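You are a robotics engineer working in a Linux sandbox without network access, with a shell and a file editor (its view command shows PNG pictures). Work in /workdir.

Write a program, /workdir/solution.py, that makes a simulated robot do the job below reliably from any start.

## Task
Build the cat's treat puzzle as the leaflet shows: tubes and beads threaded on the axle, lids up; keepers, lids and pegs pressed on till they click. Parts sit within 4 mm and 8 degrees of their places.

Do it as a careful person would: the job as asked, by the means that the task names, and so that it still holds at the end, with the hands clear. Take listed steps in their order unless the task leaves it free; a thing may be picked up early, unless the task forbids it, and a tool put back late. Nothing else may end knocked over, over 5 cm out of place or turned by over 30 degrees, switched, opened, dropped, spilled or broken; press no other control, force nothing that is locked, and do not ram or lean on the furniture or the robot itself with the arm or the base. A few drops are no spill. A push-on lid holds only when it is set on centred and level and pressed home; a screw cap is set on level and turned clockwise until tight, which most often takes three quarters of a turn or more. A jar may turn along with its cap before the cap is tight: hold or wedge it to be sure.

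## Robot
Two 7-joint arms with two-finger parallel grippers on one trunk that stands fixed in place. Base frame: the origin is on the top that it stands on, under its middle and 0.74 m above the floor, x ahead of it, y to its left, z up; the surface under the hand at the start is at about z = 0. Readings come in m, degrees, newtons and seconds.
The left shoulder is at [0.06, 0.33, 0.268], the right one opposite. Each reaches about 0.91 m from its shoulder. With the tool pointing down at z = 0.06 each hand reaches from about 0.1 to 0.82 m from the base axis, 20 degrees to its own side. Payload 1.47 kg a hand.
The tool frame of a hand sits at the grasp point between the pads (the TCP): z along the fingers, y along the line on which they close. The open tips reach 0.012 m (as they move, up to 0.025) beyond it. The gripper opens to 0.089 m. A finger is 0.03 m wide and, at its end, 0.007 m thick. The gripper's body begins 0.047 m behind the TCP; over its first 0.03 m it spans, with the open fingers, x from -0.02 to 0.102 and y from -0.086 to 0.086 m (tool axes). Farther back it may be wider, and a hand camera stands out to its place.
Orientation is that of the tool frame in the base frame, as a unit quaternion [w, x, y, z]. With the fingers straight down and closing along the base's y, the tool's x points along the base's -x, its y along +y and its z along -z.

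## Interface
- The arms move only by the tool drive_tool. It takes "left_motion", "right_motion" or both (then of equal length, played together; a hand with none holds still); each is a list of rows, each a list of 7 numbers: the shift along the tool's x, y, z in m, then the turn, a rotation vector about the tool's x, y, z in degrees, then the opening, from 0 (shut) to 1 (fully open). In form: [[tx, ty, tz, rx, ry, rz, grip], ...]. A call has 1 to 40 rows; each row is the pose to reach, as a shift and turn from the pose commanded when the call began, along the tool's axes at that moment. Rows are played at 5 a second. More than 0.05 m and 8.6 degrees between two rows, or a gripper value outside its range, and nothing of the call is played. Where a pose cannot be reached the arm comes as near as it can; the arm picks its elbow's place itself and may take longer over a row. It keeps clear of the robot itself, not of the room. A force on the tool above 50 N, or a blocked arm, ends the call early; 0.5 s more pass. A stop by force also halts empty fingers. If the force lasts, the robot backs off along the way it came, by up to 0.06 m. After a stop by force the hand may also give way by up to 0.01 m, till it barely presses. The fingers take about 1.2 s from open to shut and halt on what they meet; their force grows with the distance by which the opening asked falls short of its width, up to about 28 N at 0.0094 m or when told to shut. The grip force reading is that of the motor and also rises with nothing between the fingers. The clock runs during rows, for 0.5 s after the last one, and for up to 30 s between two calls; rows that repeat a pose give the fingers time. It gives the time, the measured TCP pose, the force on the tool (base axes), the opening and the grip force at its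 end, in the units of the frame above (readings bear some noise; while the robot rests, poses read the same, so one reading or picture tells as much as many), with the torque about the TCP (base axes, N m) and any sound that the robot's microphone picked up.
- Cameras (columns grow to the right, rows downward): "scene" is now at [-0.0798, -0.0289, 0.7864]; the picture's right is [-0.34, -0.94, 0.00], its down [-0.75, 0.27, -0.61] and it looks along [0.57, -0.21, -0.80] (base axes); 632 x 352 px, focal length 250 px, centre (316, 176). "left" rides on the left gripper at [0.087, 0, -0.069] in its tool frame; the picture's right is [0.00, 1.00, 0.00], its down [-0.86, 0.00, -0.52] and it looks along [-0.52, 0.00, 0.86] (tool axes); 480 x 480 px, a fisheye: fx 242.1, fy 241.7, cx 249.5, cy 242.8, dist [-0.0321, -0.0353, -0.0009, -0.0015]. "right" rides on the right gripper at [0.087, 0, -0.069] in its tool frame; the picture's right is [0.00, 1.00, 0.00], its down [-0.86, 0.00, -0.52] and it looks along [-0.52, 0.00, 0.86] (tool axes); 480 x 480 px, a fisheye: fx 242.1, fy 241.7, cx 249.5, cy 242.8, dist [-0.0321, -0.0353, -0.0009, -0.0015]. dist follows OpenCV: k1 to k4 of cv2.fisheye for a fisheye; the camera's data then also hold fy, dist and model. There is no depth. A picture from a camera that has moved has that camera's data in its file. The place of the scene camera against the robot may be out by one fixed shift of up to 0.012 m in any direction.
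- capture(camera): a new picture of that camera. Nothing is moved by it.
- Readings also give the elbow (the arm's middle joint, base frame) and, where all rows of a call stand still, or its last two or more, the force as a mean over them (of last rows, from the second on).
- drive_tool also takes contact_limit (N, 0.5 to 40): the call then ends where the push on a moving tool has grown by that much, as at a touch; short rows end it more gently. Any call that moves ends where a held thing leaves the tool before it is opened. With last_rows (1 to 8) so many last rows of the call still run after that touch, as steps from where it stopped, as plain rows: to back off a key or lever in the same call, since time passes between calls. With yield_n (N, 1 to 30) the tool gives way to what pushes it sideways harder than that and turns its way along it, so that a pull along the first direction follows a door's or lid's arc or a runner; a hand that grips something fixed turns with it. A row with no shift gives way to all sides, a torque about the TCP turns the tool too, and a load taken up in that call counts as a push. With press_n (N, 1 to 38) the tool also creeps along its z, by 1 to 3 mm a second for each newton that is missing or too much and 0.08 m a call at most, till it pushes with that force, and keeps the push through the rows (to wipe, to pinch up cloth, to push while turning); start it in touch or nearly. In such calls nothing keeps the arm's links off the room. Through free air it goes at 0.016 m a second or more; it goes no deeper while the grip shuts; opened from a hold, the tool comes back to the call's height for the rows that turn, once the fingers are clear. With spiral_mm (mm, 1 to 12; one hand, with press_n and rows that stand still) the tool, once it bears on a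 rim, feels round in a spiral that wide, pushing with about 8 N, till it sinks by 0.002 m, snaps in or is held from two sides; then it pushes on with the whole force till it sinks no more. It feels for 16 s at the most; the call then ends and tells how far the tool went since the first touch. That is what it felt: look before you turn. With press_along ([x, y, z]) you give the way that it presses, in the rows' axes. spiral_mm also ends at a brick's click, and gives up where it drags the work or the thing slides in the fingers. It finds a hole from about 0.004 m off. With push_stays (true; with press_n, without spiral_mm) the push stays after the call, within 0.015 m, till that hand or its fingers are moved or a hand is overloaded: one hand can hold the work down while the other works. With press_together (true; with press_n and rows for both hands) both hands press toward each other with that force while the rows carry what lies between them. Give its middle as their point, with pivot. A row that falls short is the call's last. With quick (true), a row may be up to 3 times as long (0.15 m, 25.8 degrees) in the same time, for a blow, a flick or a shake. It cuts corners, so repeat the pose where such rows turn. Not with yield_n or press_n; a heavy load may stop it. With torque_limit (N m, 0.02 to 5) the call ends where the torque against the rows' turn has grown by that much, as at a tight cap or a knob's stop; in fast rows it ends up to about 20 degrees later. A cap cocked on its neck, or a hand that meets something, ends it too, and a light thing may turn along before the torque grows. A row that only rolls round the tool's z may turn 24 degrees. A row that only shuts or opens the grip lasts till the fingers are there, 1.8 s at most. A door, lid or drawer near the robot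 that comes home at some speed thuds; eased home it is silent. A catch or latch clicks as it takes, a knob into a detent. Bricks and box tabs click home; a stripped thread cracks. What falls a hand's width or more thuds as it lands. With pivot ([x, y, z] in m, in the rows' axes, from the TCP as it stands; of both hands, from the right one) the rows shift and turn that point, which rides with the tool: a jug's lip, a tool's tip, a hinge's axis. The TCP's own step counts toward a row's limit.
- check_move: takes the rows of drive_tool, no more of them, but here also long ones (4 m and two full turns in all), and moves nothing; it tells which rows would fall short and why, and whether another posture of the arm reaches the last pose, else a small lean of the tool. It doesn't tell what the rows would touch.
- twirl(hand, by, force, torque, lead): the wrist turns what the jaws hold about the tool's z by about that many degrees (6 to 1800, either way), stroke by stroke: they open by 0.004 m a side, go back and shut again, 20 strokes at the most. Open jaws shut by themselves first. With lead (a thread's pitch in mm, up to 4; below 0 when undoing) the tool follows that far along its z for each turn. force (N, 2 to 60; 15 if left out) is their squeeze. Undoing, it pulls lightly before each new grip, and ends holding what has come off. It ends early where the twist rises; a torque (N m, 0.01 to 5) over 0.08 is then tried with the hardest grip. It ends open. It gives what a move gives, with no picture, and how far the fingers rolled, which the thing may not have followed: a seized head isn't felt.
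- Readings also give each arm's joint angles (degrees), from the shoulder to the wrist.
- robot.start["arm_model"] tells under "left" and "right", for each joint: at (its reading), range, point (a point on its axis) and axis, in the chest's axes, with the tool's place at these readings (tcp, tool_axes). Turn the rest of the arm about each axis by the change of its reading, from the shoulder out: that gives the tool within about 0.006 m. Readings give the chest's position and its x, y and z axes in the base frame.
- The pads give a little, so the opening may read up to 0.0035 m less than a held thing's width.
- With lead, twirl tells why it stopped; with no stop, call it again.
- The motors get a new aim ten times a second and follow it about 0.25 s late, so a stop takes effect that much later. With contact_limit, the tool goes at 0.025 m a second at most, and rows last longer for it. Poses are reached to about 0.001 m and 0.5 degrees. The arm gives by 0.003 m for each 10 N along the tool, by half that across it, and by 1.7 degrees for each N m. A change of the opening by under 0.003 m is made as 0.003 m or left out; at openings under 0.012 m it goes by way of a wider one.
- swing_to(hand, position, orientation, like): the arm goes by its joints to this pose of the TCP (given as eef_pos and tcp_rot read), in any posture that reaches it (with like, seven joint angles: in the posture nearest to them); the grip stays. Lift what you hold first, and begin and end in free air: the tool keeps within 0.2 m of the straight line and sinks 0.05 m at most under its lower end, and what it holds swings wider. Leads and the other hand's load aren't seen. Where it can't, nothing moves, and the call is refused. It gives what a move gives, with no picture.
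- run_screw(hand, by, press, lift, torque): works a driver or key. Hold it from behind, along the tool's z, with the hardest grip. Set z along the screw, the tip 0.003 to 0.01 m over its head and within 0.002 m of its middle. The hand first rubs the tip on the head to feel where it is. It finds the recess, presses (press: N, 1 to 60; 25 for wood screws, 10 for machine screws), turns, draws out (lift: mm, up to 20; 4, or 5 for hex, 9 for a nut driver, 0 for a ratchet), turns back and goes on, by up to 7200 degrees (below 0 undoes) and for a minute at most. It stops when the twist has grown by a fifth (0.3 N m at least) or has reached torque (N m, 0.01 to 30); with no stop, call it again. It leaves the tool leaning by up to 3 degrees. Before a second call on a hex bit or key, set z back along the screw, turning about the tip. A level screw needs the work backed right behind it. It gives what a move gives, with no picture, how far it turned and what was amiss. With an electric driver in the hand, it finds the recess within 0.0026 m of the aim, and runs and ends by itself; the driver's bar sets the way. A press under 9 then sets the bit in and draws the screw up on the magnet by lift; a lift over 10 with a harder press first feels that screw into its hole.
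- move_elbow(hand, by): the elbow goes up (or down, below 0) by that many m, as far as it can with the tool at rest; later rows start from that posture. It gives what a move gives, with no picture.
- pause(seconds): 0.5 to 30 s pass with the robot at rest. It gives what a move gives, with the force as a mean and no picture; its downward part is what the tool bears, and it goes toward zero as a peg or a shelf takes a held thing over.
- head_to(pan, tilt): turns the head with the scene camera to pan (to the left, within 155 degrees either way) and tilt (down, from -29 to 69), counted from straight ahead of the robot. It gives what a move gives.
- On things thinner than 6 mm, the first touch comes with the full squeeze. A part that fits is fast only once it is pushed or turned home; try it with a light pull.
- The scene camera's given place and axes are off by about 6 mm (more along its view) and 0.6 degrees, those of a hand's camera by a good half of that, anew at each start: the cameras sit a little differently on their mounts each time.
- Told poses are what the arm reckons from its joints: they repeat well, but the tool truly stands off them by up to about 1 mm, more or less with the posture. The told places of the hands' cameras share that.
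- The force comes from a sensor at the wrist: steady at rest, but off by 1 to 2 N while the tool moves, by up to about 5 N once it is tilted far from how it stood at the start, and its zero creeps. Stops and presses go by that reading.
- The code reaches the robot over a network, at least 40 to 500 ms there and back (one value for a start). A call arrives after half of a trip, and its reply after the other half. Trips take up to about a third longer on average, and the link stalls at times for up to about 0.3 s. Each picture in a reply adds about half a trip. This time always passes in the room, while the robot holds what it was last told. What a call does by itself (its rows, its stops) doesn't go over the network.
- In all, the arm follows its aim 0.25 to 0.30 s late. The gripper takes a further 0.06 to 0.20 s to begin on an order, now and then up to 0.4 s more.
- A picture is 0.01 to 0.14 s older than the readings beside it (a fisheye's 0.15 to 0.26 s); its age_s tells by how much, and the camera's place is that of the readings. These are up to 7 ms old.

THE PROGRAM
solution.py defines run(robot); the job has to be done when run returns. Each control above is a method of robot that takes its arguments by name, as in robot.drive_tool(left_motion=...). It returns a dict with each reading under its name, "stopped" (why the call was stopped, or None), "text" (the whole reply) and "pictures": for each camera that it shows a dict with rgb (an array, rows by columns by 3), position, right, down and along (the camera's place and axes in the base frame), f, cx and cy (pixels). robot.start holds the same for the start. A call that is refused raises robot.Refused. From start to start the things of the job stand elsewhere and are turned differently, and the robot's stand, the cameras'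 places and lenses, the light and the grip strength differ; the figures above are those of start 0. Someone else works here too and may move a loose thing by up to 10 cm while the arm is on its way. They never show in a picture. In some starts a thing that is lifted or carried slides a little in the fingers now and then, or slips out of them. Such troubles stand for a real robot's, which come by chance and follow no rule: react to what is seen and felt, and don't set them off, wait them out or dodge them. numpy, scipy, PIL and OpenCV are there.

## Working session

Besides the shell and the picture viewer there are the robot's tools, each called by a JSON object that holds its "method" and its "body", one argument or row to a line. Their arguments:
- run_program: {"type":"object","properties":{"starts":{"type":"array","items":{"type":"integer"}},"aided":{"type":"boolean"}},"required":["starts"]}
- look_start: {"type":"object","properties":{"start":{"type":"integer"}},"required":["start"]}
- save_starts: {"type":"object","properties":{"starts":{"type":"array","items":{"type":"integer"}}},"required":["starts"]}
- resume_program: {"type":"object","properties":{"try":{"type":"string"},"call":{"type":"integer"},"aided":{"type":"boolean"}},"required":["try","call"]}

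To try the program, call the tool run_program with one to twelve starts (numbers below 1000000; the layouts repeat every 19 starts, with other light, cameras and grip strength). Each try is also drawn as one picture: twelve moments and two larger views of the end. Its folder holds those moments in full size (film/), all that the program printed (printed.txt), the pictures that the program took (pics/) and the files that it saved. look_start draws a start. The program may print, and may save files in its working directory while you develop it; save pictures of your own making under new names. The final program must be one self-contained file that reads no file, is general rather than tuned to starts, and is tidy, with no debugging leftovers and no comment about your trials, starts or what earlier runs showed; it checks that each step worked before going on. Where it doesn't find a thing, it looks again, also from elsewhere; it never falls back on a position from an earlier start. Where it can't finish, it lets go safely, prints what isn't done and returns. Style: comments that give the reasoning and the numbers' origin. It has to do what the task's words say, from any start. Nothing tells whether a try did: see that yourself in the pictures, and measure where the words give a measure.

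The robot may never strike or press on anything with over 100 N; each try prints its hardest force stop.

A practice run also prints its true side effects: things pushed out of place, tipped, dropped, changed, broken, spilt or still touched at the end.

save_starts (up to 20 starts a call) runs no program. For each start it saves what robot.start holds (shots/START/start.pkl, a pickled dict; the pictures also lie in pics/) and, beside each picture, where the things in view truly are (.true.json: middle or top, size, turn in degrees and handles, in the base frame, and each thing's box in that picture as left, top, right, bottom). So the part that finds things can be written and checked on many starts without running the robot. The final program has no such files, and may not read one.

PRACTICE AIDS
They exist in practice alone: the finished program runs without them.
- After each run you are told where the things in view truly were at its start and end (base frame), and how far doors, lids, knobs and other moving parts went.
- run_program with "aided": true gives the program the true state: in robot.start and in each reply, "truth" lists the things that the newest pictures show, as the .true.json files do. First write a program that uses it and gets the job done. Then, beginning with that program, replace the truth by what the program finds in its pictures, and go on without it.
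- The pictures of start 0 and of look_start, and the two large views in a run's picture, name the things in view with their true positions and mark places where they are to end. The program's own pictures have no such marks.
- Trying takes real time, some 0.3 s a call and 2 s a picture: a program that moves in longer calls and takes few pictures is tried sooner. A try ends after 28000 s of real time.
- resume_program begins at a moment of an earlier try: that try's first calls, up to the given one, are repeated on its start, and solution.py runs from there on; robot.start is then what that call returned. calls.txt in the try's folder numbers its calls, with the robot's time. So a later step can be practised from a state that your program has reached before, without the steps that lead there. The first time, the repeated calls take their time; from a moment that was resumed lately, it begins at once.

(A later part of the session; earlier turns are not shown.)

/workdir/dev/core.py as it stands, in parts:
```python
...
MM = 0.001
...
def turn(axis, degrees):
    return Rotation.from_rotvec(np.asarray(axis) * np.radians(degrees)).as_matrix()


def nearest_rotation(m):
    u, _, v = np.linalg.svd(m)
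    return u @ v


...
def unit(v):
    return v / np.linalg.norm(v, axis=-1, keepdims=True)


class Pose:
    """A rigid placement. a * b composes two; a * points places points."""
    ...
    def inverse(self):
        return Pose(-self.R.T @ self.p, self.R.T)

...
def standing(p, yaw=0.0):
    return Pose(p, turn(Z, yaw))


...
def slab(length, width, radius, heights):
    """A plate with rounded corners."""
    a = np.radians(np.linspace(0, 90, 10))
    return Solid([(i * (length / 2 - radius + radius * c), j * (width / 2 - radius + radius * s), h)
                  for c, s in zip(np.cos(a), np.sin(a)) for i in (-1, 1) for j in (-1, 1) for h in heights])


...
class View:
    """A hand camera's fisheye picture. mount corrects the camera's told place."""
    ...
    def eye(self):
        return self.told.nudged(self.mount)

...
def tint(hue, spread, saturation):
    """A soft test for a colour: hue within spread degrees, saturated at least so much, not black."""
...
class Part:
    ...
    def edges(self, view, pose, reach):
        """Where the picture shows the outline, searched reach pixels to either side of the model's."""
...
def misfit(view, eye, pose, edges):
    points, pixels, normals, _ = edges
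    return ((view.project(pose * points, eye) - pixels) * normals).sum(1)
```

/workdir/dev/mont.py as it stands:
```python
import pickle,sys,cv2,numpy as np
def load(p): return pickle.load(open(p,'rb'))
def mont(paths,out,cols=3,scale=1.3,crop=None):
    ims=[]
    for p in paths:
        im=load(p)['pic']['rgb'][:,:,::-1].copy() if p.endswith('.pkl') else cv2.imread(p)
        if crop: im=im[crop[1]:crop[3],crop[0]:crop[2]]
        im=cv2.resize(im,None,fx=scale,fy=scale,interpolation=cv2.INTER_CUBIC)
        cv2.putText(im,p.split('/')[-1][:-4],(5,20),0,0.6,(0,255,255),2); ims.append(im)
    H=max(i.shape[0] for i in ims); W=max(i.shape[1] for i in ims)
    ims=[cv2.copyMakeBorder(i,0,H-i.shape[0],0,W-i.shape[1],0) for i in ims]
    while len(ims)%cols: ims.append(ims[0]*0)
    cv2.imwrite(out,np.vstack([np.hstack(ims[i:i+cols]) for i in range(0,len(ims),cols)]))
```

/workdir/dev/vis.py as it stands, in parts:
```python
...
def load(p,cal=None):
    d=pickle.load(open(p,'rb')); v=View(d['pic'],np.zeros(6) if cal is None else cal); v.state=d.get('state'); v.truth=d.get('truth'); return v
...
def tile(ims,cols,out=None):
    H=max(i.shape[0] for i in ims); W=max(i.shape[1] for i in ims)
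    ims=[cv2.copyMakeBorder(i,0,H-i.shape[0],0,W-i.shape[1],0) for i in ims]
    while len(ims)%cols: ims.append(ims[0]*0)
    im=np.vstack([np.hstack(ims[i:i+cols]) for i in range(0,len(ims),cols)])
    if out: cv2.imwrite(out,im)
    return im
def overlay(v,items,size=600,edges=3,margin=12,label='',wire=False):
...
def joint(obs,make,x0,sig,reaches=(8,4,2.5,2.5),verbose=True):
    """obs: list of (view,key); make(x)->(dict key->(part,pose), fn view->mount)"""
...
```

View /workdir/v/a.png

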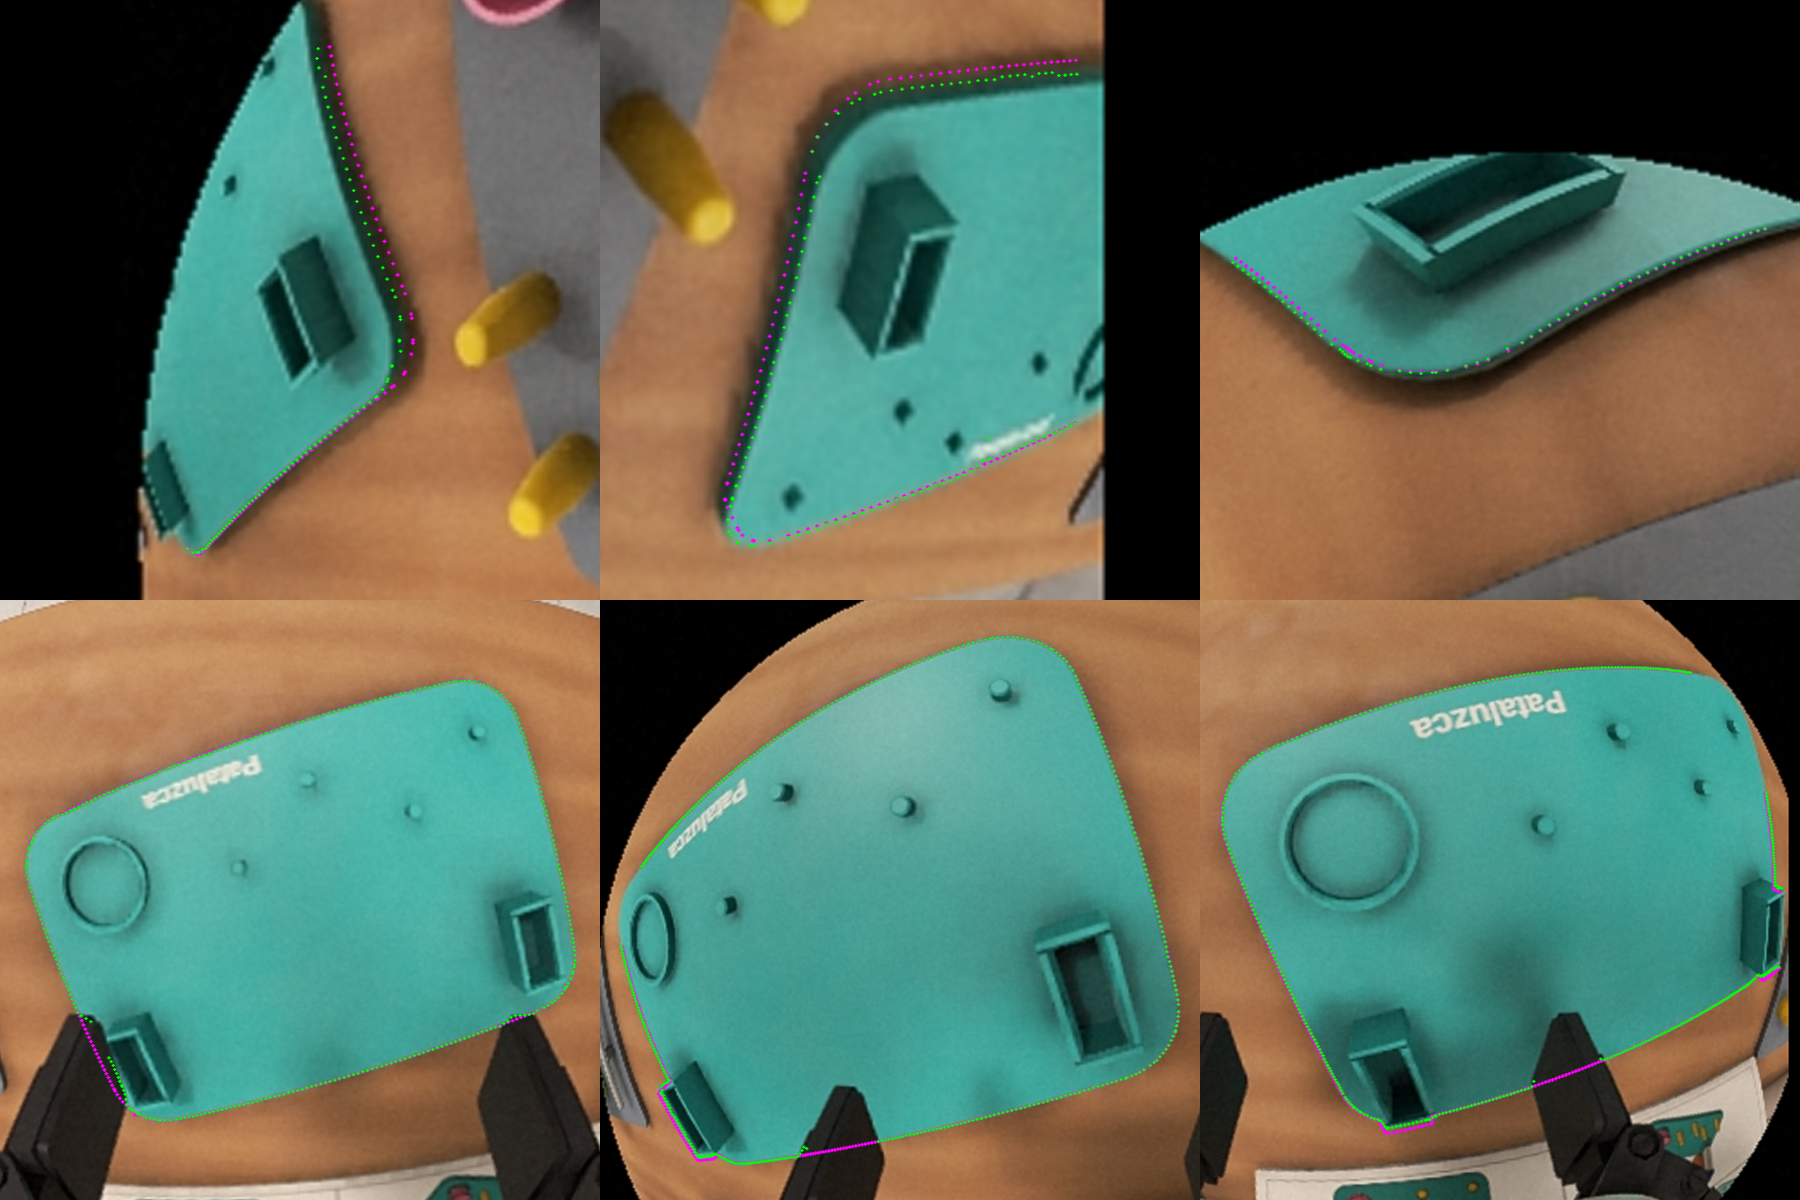

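```bash
cd /workdir/dev && cat > motion.py <<'E'


# ---------------------------------------------------------------- the hands

FULL_OPENING = 0.0887
DOWN = np.diag([1.0, -1.0, -1.0])


def tool(p, yaw, pitch=0.0):
    """A hand pointing down, its camera side towards yaw; pitch leans the fingers away from the camera."""
    return Pose(p, turn(Z, yaw) @ turn(Y, pitch) @ DOWN)


def heading(pose):
    """The yaw of tool(), read from the line on which the fingers close."""
    return np.degrees(np.arctan2(pose.R[0, 1], -pose.R[1, 1]))


class Hand:
    def __init__(self, robot, side):
        self.robot, self.side = robot, side
        self.model = robot.start["arm_model"][side]
        self.chest = np.array(robot.start["chest position"])
        self.mount = np.zeros(6)
        self.read(robot.start)
        self.opening = min(self.width, FULL_OPENING)

    def read(self, reply):
        w, *xyz = reply[self.side + "_tcp_rot"]
        self.pose = Pose(reply[self.side + "_eef_pos"], Rotation.from_quat([*xyz, w]).as_matrix())
        self.force = np.array(reply[self.side + "_wrist_force"])
        self.moment = np.array(reply[self.side + "_moment"])
        self.width = reply[self.side + "_gripper_width"]
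        self.joints = np.array(reply[self.side + "_joint angles"])
        self.reply = reply
        return reply

    def picture(self):
        return View(self.robot.capture(camera=self.side)["pictures"][self.side], self.mount)

    def kinematics(self, joints):
        """The tool's pose, and each joint's point and axis, at these joint angles."""
        chain, points, axes = Pose(self.chest), [], []
        for point, axis, by in zip(self.model["point"], self.model["axis"], joints - self.model["at"]):
            points.append(chain * point)
            axes.append(chain.R @ axis)
            spin = turn(unit(np.array(axis)), by)
            chain = chain * Pose(point - spin @ point, spin)
        hand = Pose(self.model["tcp"], nearest_rotation(np.array(self.model["tool_axes"]).T))
        return chain * hand, np.array(points), np.array(axes)

    def elbow_up(self, goal):
        """Joint angles for goal with the elbow high (third joint straight), and how far they miss it."""
        joints = np.array([0.0, 10, 0, 90, 0, 80, 0])
        low, high = np.array(self.model["range"]).T
        moving = [0, 1, 3, 4, 5, 6]
        for _ in range(60):
            pose, points, axes = self.kinematics(joints)
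            miss = np.r_[goal.p - pose.p, 0.3 * Rotation.from_matrix(goal.R @ pose.R.T).as_rotvec()]
            if np.linalg.norm(miss) < 1e-4:
                break
            rates = np.r_[np.cross(axes, pose.p - points).T, 0.3 * axes.T][:, moving]
            step = np.linalg.solve(rates.T @ rates + 2e-4 * np.eye(6), rates.T @ miss)
            joints[moving] += np.degrees(step) * min(1, 0.3 / abs(step).max())
            joints = np.clip(joints, low, high)
        return joints, np.linalg.norm(miss)

    def swing(self, goal):
        x, y, z, w = Rotation.from_matrix(goal.R).as_quat()
        self.read(self.robot.swing_to(hand=self.side, position=goal.p.tolist(), orientation=[w, x, y, z],
                                      like=self.elbow_up(goal)[0].tolist()))

    def rows(self, goals, step):
        """Rows through the goals. Yaw never goes by way of 180 degrees, where the wrist's range ends."""
        rows, last, back = [], self.pose, self.pose.inverse()
        for goal in goals:
            a, b = heading(last), heading(goal)
            lean = Rotation.from_matrix(turn(Z, -b) @ goal.R @ last.R.T @ turn(Z, a)).as_rotvec(degrees=True)
            swept = np.hypot(b - a + lean[2], np.linalg.norm(lean[:2]))
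            count = int(max(1, np.ceil(np.linalg.norm(goal.p - last.p) / step), np.ceil(swept / 8)))
            for k in np.arange(1, count + 1) / count:
                R = turn(Z, a + (b - a) * k) @ turn(lean, k) @ turn(Z, -a) @ last.R
                row = back * Pose(last.p + (goal.p - last.p) * k, R)
                rows.append([*row.p, *Rotation.from_matrix(row.R).as_rotvec(degrees=True), self.opening / FULL_OPENING])
            last = goal
        return np.array(rows).tolist()

    def drive(self, rows, **options):
        return self.read(self.robot.drive_tool(**{self.side + "_motion": rows}, **options))

    def move(self, *goals, step=0.045, **options):
        rows = self.rows(goals, step)
        if len(rows) > 39 and len(goals) > 1:
            self.move(*goals[:-1], step=step, **options)
            return self.move(goals[-1], step=step, **options)
        return self.drive(rows + rows[-1:], **options)

    def grip(self, opening):
        self.opening = opening
        self.drive([[0, 0, 0, 0, 0, 0, opening / FULL_OPENING]] * 2)
E
cat > dbg.py <<'E'

import pickle, time as _t
np.set_printoptions(precision=4,suppress=True,linewidth=200)
def snap(h,name):
    r=h.robot.capture(camera=h.side); pic=r['pictures'][h.side]
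    pickle.dump({'pic':pic,'truth':r.get('truth'),'state':{'p':h.pose.p,'R':h.pose.R,'w':h.width}},open(name+'.pkl','wb'))
    return View(pic,h.mount)
def say(h,label,goal=None):
    e='' if goal is None else f"err {np.round((h.pose.p-goal.p)*1000,1)} {np.round(Rotation.from_matrix(h.pose.R@goal.R.T).as_rotvec(degrees=True),1)}"
    extra={k:v for k,v in h.reply.items() if not k.startswith(('left_','right_','chest','head','left j','right j')) and k not in('text','pictures','truth','arm_model') and v is not None}
    print(label,h.side[0],h.pose.p,e,'F',h.force,'M',h.moment,'w',h.width,'J',h.joints.round(0),extra)
CAMP=np.array([0.087,0,-0.069]); CAMA=unit(np.array([-0.52,0,0.855]))
def lookpose(tgt,dist,yaw,pitch):
    R=tool((0,0,0),yaw,pitch).R
    return Pose(np.array(tgt)-R@CAMA*dist-R@CAMP,R)
E
cat > e3.py <<'E'
def run(robot):
    L,R=Hand(robot,'left'),Hand(robot,'right')
    L.swing(tool([0.42,0.22,0.28],0)); R.swing(tool([0.50,-0.30,0.28],0))
    def look(h,name,*a):
        g=lookpose(*a); h.move(g); say(h,name,g); snap(h,name)
    c=[0.542,-0.225,0.016]
    for i,(d,y,p) in enumerate([(.28,0,-25),(.28,100,-15),(.24,60,15),(.28,-80,-15),(.22,-40,-35),(.22,0,10)]):
        look(R,f'cr{i}',c,d,y,p)
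    B=standing([0.542,-0.225,0],108.3)
    look(R,'sock1',B*[-.116,.052,.041],0.12,18,-10)
    look(R,'sock2',B*[-.116,.052,.041],0.13,-72,10)
    look(R,'stud1',B*[-.02,-.05,.02],0.115,18,20)
    look(R,'ring1',B*[.1,-.05,.02],0.125,18,10)
    R.move(tool([0.55,-0.45,0.22],0))
    look(R,'cup1',[0.635,-0.491,0.03],0.14,90,30)
    R.move(tool([0.55,-0.45,0.22],90))
    look(R,'upA',[0.454,-0.643,0.13],0.14,94,25)
    look(R,'upA2',[0.494,-0.64,0.136],0.135,4,-5)
    look(R,'upB',[0.534,-0.638,0.13],0.14,-86,25)
    R.move(tool([0.5,-0.55,0.25],0))
    look(R,'kp',[0.49,-0.53,0.02],0.22,60,-10)
    R.move(tool([0.5,-0.55,0.25],0))
    c=[0.53,-0.16,0.016]
    for i,(d,y,p) in enumerate([(.26,0,-15),(.28,90,5),(.24,50,20),(.26,-100,-31),(.24,-50,-35)]):
        look(L,f'cl{i}',c,d,y,p)
    L.move(tool([0.5,0.05,0.25],0))
    look(L,'ml0',[0.54,0.11,0.02],0.30,0,-20)
    look(L,'ml1',[0.54,0.11,0.02],0.27,95,-5)
    look(L,'tb1',[0.541,0.106,0.08],0.15,95,35)
    look(L,'tb2',[0.541,0.106,0.096],0.14,5,0)
    look(L,'ml2',[0.54,0.11,0.02],0.27,-85,-5)
    look(L,'tb3',[0.541,0.106,0.08],0.15,-85,35)
    L.move(tool([0.5,0.1,0.25],0))
    for w in (0.06,0.04,0.02,0.01,0.0):
        L.grip(w); say(L,'grip'); snap(L,f'w{int(w*1000)}')
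E
cat core.py motion.py dbg.py e3.py > ../solution.py
```

```text
(no output)
```

{"method": "run_program", "body": {
  "starts": [0]
}}

```text
start 0: the program ran to its end; ended at 112 s after 70 calls; force stops 0; side effects: none; picture: runs/005_start0/film.png
truly, at the start (base frame, m): cat puzzle base middle [0.542, -0.225, 0.021], turned 108.0 degrees; upright middle [0.454, -0.643, 0.072], turned 94.0 degrees; upright middle [0.534, -0.638, 0.072], turned -86.0 degrees; axle middle [0.548, 0.026, 0.023], turned 5.0 degrees; orange treat tube middle [0.541, 0.106, 0.052], turned 95.0 degrees; green treat tube middle [0.442, 0.097, 0.052], turned 95.0 degrees; purple treat tube middle [0.641, 0.115, 0.052], turned 95.0 degrees; spacer bead middle [0.644, -0.64, 0.018], turned 94.0 degrees; spacer bead middle [0.64, -0.581, 0.018], turned 94.0 degrees; paw cup middle [0.635, -0.491, 0.025], turned 94.0 degrees; axle keeper middle [0.45, -0.573, 0.016], turned 94.0 degrees; axle keeper middle [0.529, -0.568, 0.016], turned 94.0 degrees; tube lid middle [0.633, 0.204, 0.015], turned 95.0 degrees; tube lid middle [0.534, 0.196, 0.015], turned 95.0 degrees; tube lid middle [0.434, 0.187, 0.015], turned 95.0 degrees; maze peg middle [0.436, -0.519, 0.03], turned 94.0 degrees
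truly, at the end (base frame, m): cat puzzle base middle [0.542, -0.225, 0.021], turned 108.0 degrees; upright middle [0.454, -0.643, 0.072], turned 94.0 degrees; upright middle [0.534, -0.638, 0.072], turned -86.0 degrees; axle middle [0.548, 0.026, 0.023], turned 5.0 degrees; orange treat tube middle [0.541, 0.106, 0.052], turned 95.0 degrees; green treat tube middle [0.442, 0.097, 0.052], turned 95.0 degrees; purple treat tube middle [0.641, 0.115, 0.052], turned 95.0 degrees; spacer bead middle [0.644, -0.64, 0.018], turned 94.0 degrees; spacer bead middle [0.64, -0.581, 0.018], turned 94.0 degrees; paw cup middle [0.635, -0.491, 0.025], turned 94.0 degrees; axle keeper middle [0.45, -0.573, 0.016], turned 94.0 degrees; axle keeper middle [0.529, -0.568, 0.016], turned 94.0 degrees; tube lid middle [0.633, 0.204, 0.015], turned 95.0 degrees; tube lid middle [0.534, 0.196, 0.015], turned 95.0 degrees; tube lid middle [0.434, 0.187, 0.015], turned 95.0 degrees; maze peg middle [0.436, -0.519, 0.03], turned 94.0 degrees
.9] [ 0.2  0.2 -0.1] F [0.  1.2 0.7] M [-0.16  0.04 -0.06] w 0.0887 J [ 40.  39.  13.  75. -23.  60.  60.] {'time': 65.8}
cl1 l [ 0.5302 -0.0869  0.1805] err [ 0.2 -0.   0. ] [-0.   0.   0.1] F [-0.1  0.6 -0.3] M [-0.08  0.   -0.01] w 0.0887 J [ 38.  31.   2.  84.   3.  62. 129.] {'time': 69.4}
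cl2 l [ 0.5836 -0.0969  0.1309] err [ 0.9  0.3 -0.1] [-0.1 -0.1 -0. ] F [ 0.1  0.5 -1.2] M [-0.09  0.06  0.01] w 0.0887 J [25. 50. 14. 61. 10. 71. 81.] {'time': 71.7}
cl3 l [ 0.5356 -0.1234  0.1721] err [-0.9 -0.5  0.1] [-0.  -0.  -0.1] F [ 0.6  2.4 -0.7] M [-0.35  0.1  -0.02] w 0.0887 J [ -4.  42.  53.  93.  -7.  43. -60.] {'time': 76.8}
cl4 l [ 0.4999 -0.1239  0.1488] err [ 0.2 -0.  -0.3] [ 0.3  0.2 -0.1] F [0.4 3.6 1.2] M [-0.34  0.12 -0.22] w 0.0887 J [ 30.  21.  15. 120. -11.   5.   3.] {'time': 79.4}
ml0 l [0.5409 0.1103 0.2192] err [ 0.2  0.3 -0.4] [0.1 0.5 0. ] F [0.2 1.4 0.9] M [-0.18  0.08 -0.07] w 0.0887 J [ 28.   1.  -1. 123. -14.  39.  37.] {'time': 83.6}
ml1 l [0.5371 0.1482 0.1855] err [ 0.5 -0.7 -0.2] [ 0.1 -0.4 -0.2] F [ 0.   0.  -0.5] M [0.03 0.   0.  ] w 0.0887 J [ 28.  12.  -6. 110.  -4.  61. 119.] {'time': 87.3}
tb1 l [0.5379 0.1331 0.1336] err [-0.8  0.7 -0.1] [-0.3  0.2 -0.1] F [ 0.2  3.  -0.6] M [-0.42  0.04 -0.05] w 0.0887 J [ 13.  12.  -1. 124.  51.  46.  69.] {'time': 89.7}
tb2 l [0.5268 0.1044 0.1464] err [-0.  -0.4 -0.2] [ 0.2 -0.1  0. ] F [ 0.1  0.2 -0.3] M [-0.03  0.02  0.  ] w 0.0887 J [ 23.  14.   3. 113.  -1.  53.  32.] {'time': 93.6}
ml2 l [0.5439 0.071  0.1857] err [ 0.5 -0.1 -0. ] [-0.1 -0.   0. ] F [-0.3  0.5 -0.3] M [-0.08 -0.04  0.  ] w 0.0887 J [ 13.  16.  15. 106.   0.  56. -58.] {'time': 97.1}
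tb3 l [0.543  0.0791 0.1341] err [-0.3 -0.5  0.4] [ 0.3 -0.2 -0.1] F [-0.6 -1.4 -0.6] M [ 0.23 -0.06 -0.04] w 0.0887 J [ 33.  39.   8.  79. -29.  89. -37.] {'time': 99.5}
grip l [0.5007 0.1011 0.2496]  F [-0.1 -0.1 -0.4] M [ 0.02 -0.01  0.  ] w 0.0601 J [ 24.   4.   3. 108.   0.  68.  28.] {'time': 104.7}
grip l [0.5007 0.1011 0.2496]  F [-0.2 -0.1 -0.3] M [ 0.02 -0.03  0.  ] w 0.04 J [ 24.   4.   3. 108.   0.  68.  28.] {'time': 106.5}
grip l [0.5007 0.1011 0.2496]  F [-0.2  0.2 -0.2] M [-0.03 -0.03  0.  ] w 0.0201 J [ 24.   4.   3. 108.   0.  68.  28.] {'time': 108.2}
grip l [0.5007 0.1011 0.2495]  F [-0.2 -0.2 -0.3] M [ 0.03 -0.03  0.01] w 0.0099 J [ 24.   4.   3. 108.   0.  68.  28.] {'time': 109.7}
grip l [0.5007 0.1011 0.2495]  F [-0.3  0.  -0.4] M [-0.01 -0.04  0.  ] w 0.0 J [ 24.   4.   3. 108.   0.  68.  28.] {'time': 111.3}
```

```bash
cd /workdir; cut -c1-190 runs/005_start0/printed.txt
```

```text
cr0 r [ 0.5232 -0.2247  0.1948] err [ 0.1  0.3 -0.2] [ 0.4 -0.4 -0.3] F [ 0.3  0.1 -0.1] M [-0.02  0.02  0.  ] w 0.0887 J [  3. -10.  11. 143. -10.  22.  23.] {'time': 9.8}
cr1 r [ 0.5402 -0.2127  0.1953] err [ 0.4  0.  -0.3] [-0.1  0.2  0.3] F [ 0.3  0.5 -0.1] M [-0.06  0.04  0.02] w 0.0887 J [  14.    7.   -6.  115.   18.   60. -102.] {'time': 13.5}
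cr2 r [ 0.5773 -0.1626  0.138 ] err [-0.5  0.4  0.3] [-0.1  0.1  0.1] F [0.1 0.7 0. ] M [-0.11  0.01  0.01] w 0.0887 J [ 30.  29. -11.  93.  -5.  71. -38.] {'time': 16.0}
cr3 r [ 0.5443 -0.2377  0.1952] err [ 0.1 -0.4 -0.4] [-0.1 -0.1 -0.2] F [0.8 0.5 0.4] M [-0.07  0.12 -0.04] w 0.0887 J [ 41.   8. -25. 114. -13.  61. 103.] {'time': 20.8}
cr4 r [ 0.5069 -0.1955  0.1299] err [0.  0.  0.8] [ 0.3 -0.2 -0.1] F [ 0.   0.5 -0.1] M [-0.07 -0.01 -0.03] w 0.0887 J [ 48.   3. -21. 137. -55.  39. 111.] {'time': 23.1}
cr5 r [ 0.5896 -0.2252  0.1276] err [ 0.  -0.2 -0.8] [-0.1  0.2  0.1] F [ 0.1  0.8 -0.4] M [-0.12  0.03  0.02] w 0.0887 J [ 26.  28. -18.  96.  10.  68.   4.] {'time': 25.9}
sock1 r [ 0.5004 -0.3611  0.0702] err [-0.  -0.3  0.5] [-0.2 -0.   0.1] F [ 0.   0.7 -0.1] M [-0.11  0.   -0.02] w 0.0887 J [ 16.   6. -20. 142.  15.  23. -35.] {'time': 27.8}
sock2 r [ 0.5258 -0.3399  0.0857] err [ 0.4  0.3 -0.1] [-0.1  0.  -0.1] F [-0.1  0.4  0.1] M [-0.06 -0.02  0.  ] w 0.0887 J [ 24.  16. -29. 124.  23.  49.  51.] {'time': 31.3}
stud1 r [ 0.5813 -0.2326  0.0573] err [0.4 0.5 0.5] [0.2 0.2 0.1] F [0.2 0.7 0.5] M [-0.1  -0.01  0.03] w 0.0887 J [ 20.  40. -11.  89.   5.  73. -10.] {'time': 34.9}
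ring1 r [ 0.5434 -0.1192  0.061 ] err [-0.3 -0.2 -0.1] [-0.  -0.2 -0.1] F [-0.1  0.2  0. ] M [-0.04 -0.03  0.01] w 0.0887 J [ 32.  30. -10. 103.   7.  57.   1.] {'time': 36.6}
cup1 r [ 0.6352 -0.478   0.0808] err [ 0.2  0.  -0.2] [0.  0.4 0.1] F [0.1 0.5 0.1] M [-0.07  0.01  0.  ] w 0.0887 J [ 12.  35. -20. 101. -26.  47. -77.] {'time': 43.0}
upA r [ 0.4531 -0.6346  0.1817] err [-0.3 -0.1 -0.2] [ 0.  -0.1 -0.2] F [0.  0.6 0.2] M [-0.08  0.01  0.  ] w 0.0887 J [ -10.    0.  -22.  130.  -33.   39. -102.] {'time': 46.9}
upA2 r [ 0.4726 -0.6414  0.1815] err [-0.6  0.1  0.8] [-0.  -0.1 -0.2] F [-0.1  0.2  0.2] M [-0.04 -0.02  0.  ] w 0.0887 J [-14.  10. -26. 115.  10.  53. -48.] {'time': 50.4}
upB r [ 0.5351 -0.6461  0.1813] err [ 0.5  0.4 -0.6] [ 0.  -0.1  0.1] F [0.  0.1 0.2] M [-0.03 -0.01  0.  ] w 0.0887 J [-21.  41. -32.  71.  35.  94.  32.] {'time': 54.0}
kp r [ 0.4934 -0.5252  0.1417] err [ 0.3 -0.6 -0.2] [-0.3  0.2 -0.3] F [0.  0.3 0.2] M [-0.06  0.   -0.01] w 0.0887 J [ -6.   8. -22. 124.  16.  50. -99.] {'time': 60.0}
cl0 l [ 0.5357 -0.1604  0.1755] err [-1.1 -0.4 -0.9] [ 0.2  0.2 -0.1] F [0.  1.2 0.7] M [-0.16  0.04 -0.06] w 0.0887 J [ 40.  39.  13.  75. -23.  60.  60.] {'time': 65.8}
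cl1 l [ 0.5302 -0.0869  0.1805] err [ 0.2 -0.   0. ] [-0.   0.   0.1] F [-0.1  0.6 -0.3] M [-0.08  0.   -0.01] w 0.0887 J [ 38.  31.   2.  84.   3.  62. 129.] {'time': 69.4}
cl2 l [ 0.5836 -0.0969  0.1309] err [ 0.9  0.3 -0.1] [-0.1 -0.1 -0. ] F [ 0.1  0.5 -1.2] M [-0.09  0.06  0.01] w 0.0887 J [25. 50. 14. 61. 10. 71. 81.] {'time': 71.7}
cl3 l [ 0.5356 -0.1234  0.1721] err [-0.9 -0.5  0.1] [-0.  -0.  -0.1] F [ 0.6  2.4 -0.7] M [-0.35  0.1  -0.02] w 0.0887 J [ -4.  42.  53.  93.  -7.  43. -60.] {'time': 76.8}
cl4 l [ 0.4999 -0.1239  0.1488] err [ 0.2 -0.  -0.3] [ 0.3  0.2 -0.1] F [0.4 3.6 1.2] M [-0.34  0.12 -0.22] w 0.0887 J [ 30.  21.  15. 120. -11.   5.   3.] {'time': 79.4}
ml0 l [0.5409 0.1103 0.2192] err [ 0.2  0.3 -0.4] [0.1 0.5 0. ] F [0.2 1.4 0.9] M [-0.18  0.08 -0.07] w 0.0887 J [ 28.   1.  -1. 123. -14.  39.  37.] {'time': 83.6}
ml1 l [0.5371 0.1482 0.1855] err [ 0.5 -0.7 -0.2] [ 0.1 -0.4 -0.2] F [ 0.   0.  -0.5] M [0.03 0.   0.  ] w 0.0887 J [ 28.  12.  -6. 110.  -4.  61. 119.] {'time': 87.3}
tb1 l [0.5379 0.1331 0.1336] err [-0.8  0.7 -0.1] [-0.3  0.2 -0.1] F [ 0.2  3.  -0.6] M [-0.42  0.04 -0.05] w 0.0887 J [ 13.  12.  -1. 124.  51.  46.  69.] {'time': 89.7}
tb2 l [0.5268 0.1044 0.1464] err [-0.  -0.4 -0.2] [ 0.2 -0.1  0. ] F [ 0.1  0.2 -0.3] M [-0.03  0.02  0.  ] w 0.0887 J [ 23.  14.   3. 113.  -1.  53.  32.] {'time': 93.6}
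ml2 l [0.5439 0.071  0.1857] err [ 0.5 -0.1 -0. ] [-0.1 -0.   0. ] F [-0.3  0.5 -0.3] M [-0.08 -0.04  0.  ] w 0.0887 J [ 13.  16.  15. 106.   0.  56. -58.] {'time': 97.1}
tb3 l [0.543  0.0791 0.1341] err [-0.3 -0.5  0.4] [ 0.3 -0.2 -0.1] F [-0.6 -1.4 -0.6] M [ 0.23 -0.06 -0.04] w 0.0887 J [ 33.  39.   8.  79. -29.  89. -37.] {'time': 99.5}
grip l [0.5007 0.1011 0.2496]  F [-0.1 -0.1 -0.4] M [ 0.02 -0.01  0.  ] w 0.0601 J [ 24.   4.   3. 108.   0.  68.  28.] {'time': 104.7}
grip l [0.5007 0.1011 0.2496]  F [-0.2 -0.1 -0.3] M [ 0.02 -0.03  0.  ] w 0.04 J [ 24.   4.   3. 108.   0.  68.  28.] {'time': 106.5}
grip l [0.5007 0.1011 0.2496]  F [-0.2  0.2 -0.2] M [-0.03 -0.03  0.  ] w 0.0201 J [ 24.   4.   3. 108.   0.  68.  28.] {'time': 108.2}
grip l [0.5007 0.1011 0.2495]  F [-0.2 -0.2 -0.3] M [ 0.03 -0.03  0.01] w 0.0099 J [ 24.   4.   3. 108.   0.  68.  28.] {'time': 109.7}
grip l [0.5007 0.1011 0.2495]  F [-0.3  0.  -0.4] M [-0.01 -0.04  0.  ] w 0.0 J [ 24.   4.   3. 108.   0.  68.  28.] {'time': 111.3}
```

```bash
cd /workdir/dev && python3 - <<'E'
from vis import *
d='../runs/005_start0/'
VR=[load(d+f'cr{i}.pkl') for i in range(6)]; VL=[load(d+f'cl{i}.pkl') for i in range(5)]
TEAL=tint(175,22,0.2)
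BASE=Part('base',[slab(300,200,30,(15.9,16))],TEAL)
out=[]
for V in (VL,VR):
  for zs in(0.003,1e-6):
    mk=lambda x:({'b':(BASE,standing([x[0],x[1],x[2]],x[3]))},lambda v:x[4:10])
    x,s=joint([(v,'b') for v in V],mk,[.542,-.225,0,108,0,0,0,0,0,0],[.01,.01,zs,5]+[.01]*3+[.02]*3,verbose=False)
    D,_=mk(x); r=[misfit(v,v.eye,D['b'][1],BASE.edges(v,D['b'][1],2.5)) for v in V]
    print(x[:4],x[4:7]*1000,np.degrees(x[7:]),[(len(q),np.median(abs(q)).round(2).item(),np.median(q).round(2).item()) for q in r])
    print('  sd',s[:3]*1000,s[4:7]*1000)
  out.append(x[4:])
  if V is VR: tile([overlay(v,[D['b']]) for v in V],3,'../v/a.png')
np.save('cal0.npy',out)
E
```

```text
[  0.5398  -0.2262  -0.0035 107.9227] [ 0.7107  1.1496 -3.2121] [0.3094 0.4251 0.264 ] [(331, 0.17, 0.08), (264, 0.19, 0.18), (286, 0.48, -0.47), (334, 0.06, 0.03), (354, 0.09, -0.02)]
  sd [0.0638 0.0443 0.103 ] [0.15   0.1037 0.1105]
[  0.54    -0.2251  -0.     108.2577] [ 0.7932  1.5643 -6.7784] [ 0.1988  0.363  -0.0363] [(332, 0.08, 0.06), (265, 0.14, 0.1), (283, 0.36, -0.24), (334, 0.16, 0.02), (354, 0.23, -0.06)]
  sd [0.0497 0.0279 0.0011] [0.1526 0.1001 0.039 ]
[  0.5416  -0.2251  -0.0022 108.4412] [ 0.7517 -0.4128  0.2946] [ 0.1138  0.2261 -0.1598] [(307, 0.06, 0.04), (326, 0.1, 0.08), (347, 0.11, -0.09), (326, 0.11, 0.06), (391, 0.05, -0.0), (385, 0.07, -0.04)]
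  sd [0.0188 0.0216 0.0523] [0.0868 0.0989 0.0502]
[  0.5415  -0.2248  -0.     108.5342] [-0.0493  2.2707 -1.6152] [ 0.4492  0.3392 -0.2196] [(307, 0.11, 0.05), (327, 0.14, 0.13), (346, 0.14, -0.04), (326, 0.14, 0.02), (391, 0.23, 0.13), (379, 0.27, -0.12)]
  sd [0.021  0.0254 0.0012] [0.0971 0.0869 0.0257]
```

View /workdir/v/a.png

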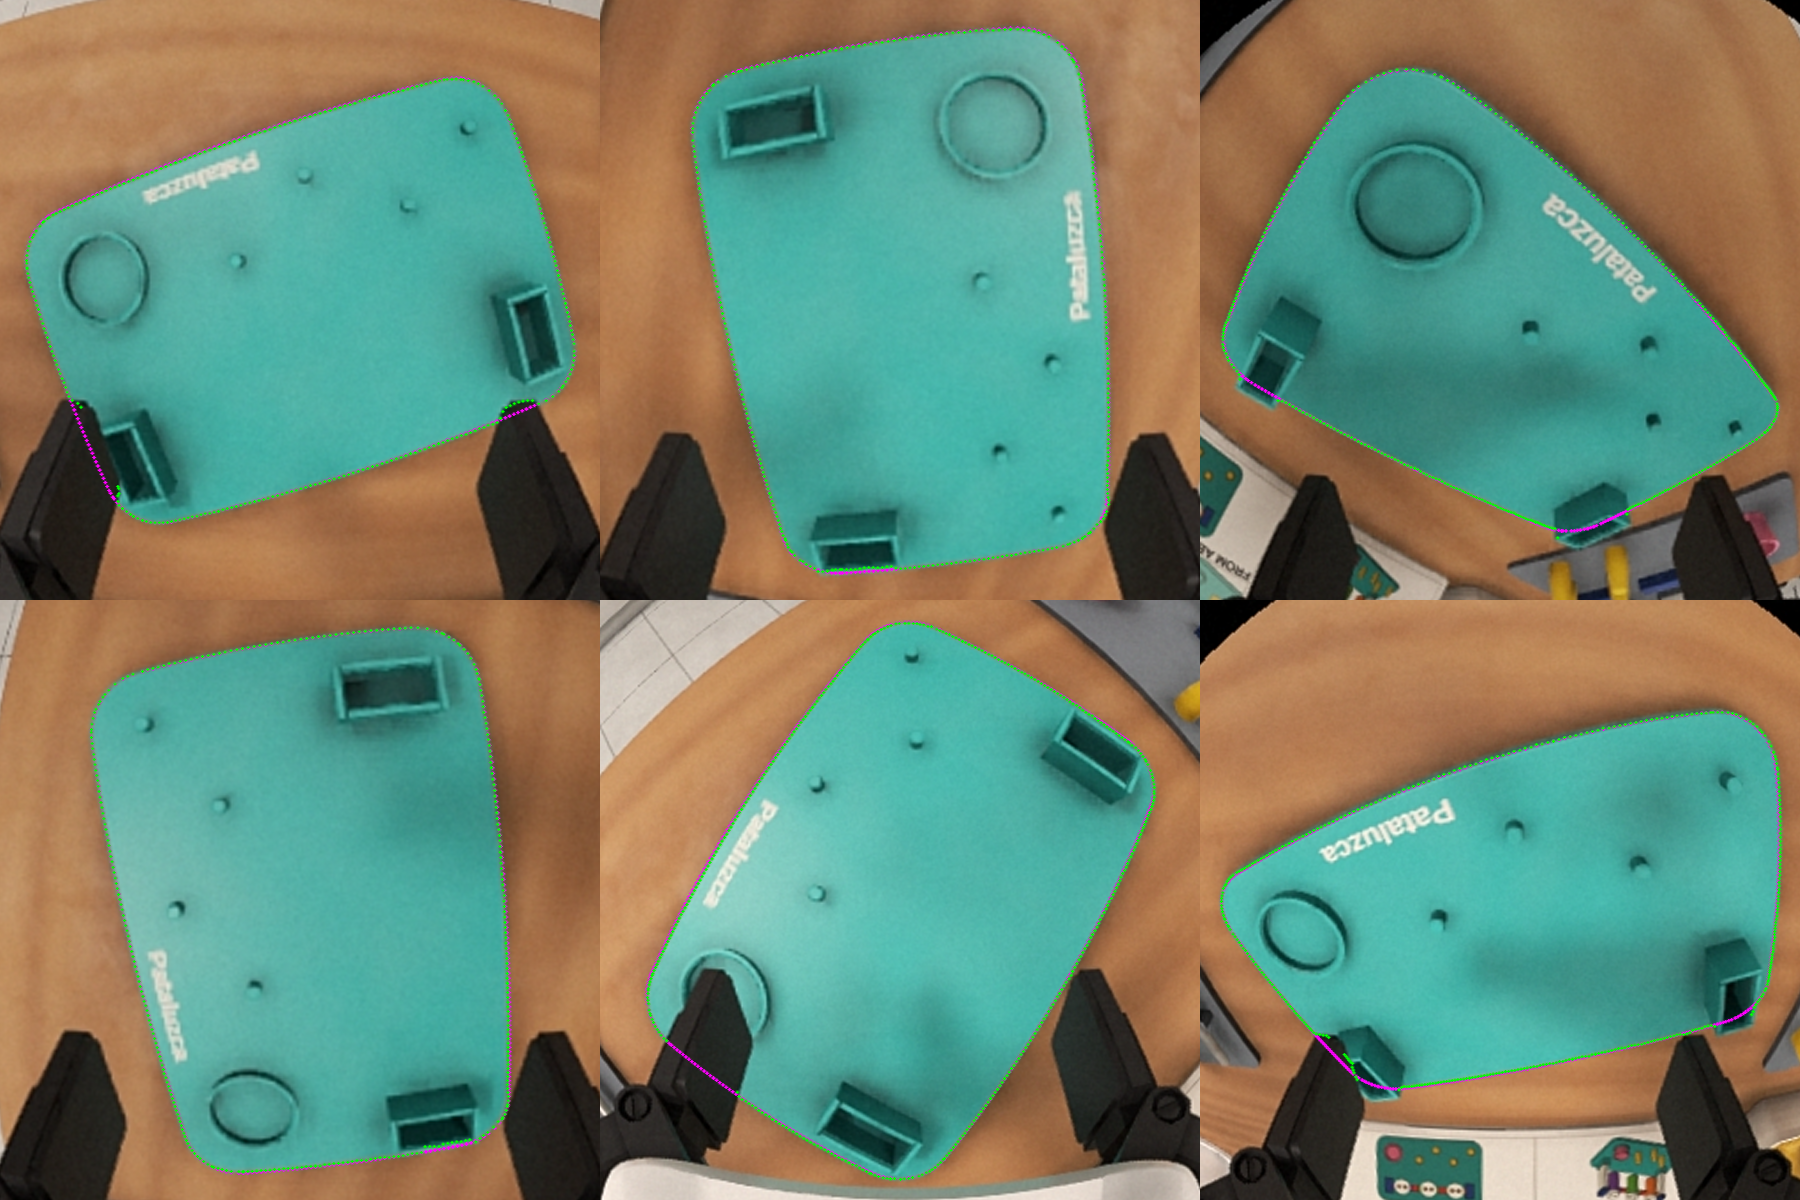

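```bash
cd /workdir/dev && python3 - <<'E'
from vis import *
from mont import mont
np.save('cal0.npy',[np.r_[np.array([0.7107,1.1496,-3.2121])*MM,np.radians([0.3094,0.4251,0.264])],np.r_[np.array([0.7517,-0.4128,0.2946])*MM,np.radians([0.1138,0.2261,-0.1598])]])
d='../runs/005_start0/'
mont([d+n+'.pkl' for n in 'sock1 sock2 stud1 upA upA2 upB'.split()],'../v/a.png',3,2.6,(130,110,370,350))
mont([d+n+'.pkl' for n in 'cup1 kp tb1 tb2 w20 w0'.split()],'../v/b.png',3,1.9,(85,90,415,420))
E
```

```text
(no output)
```

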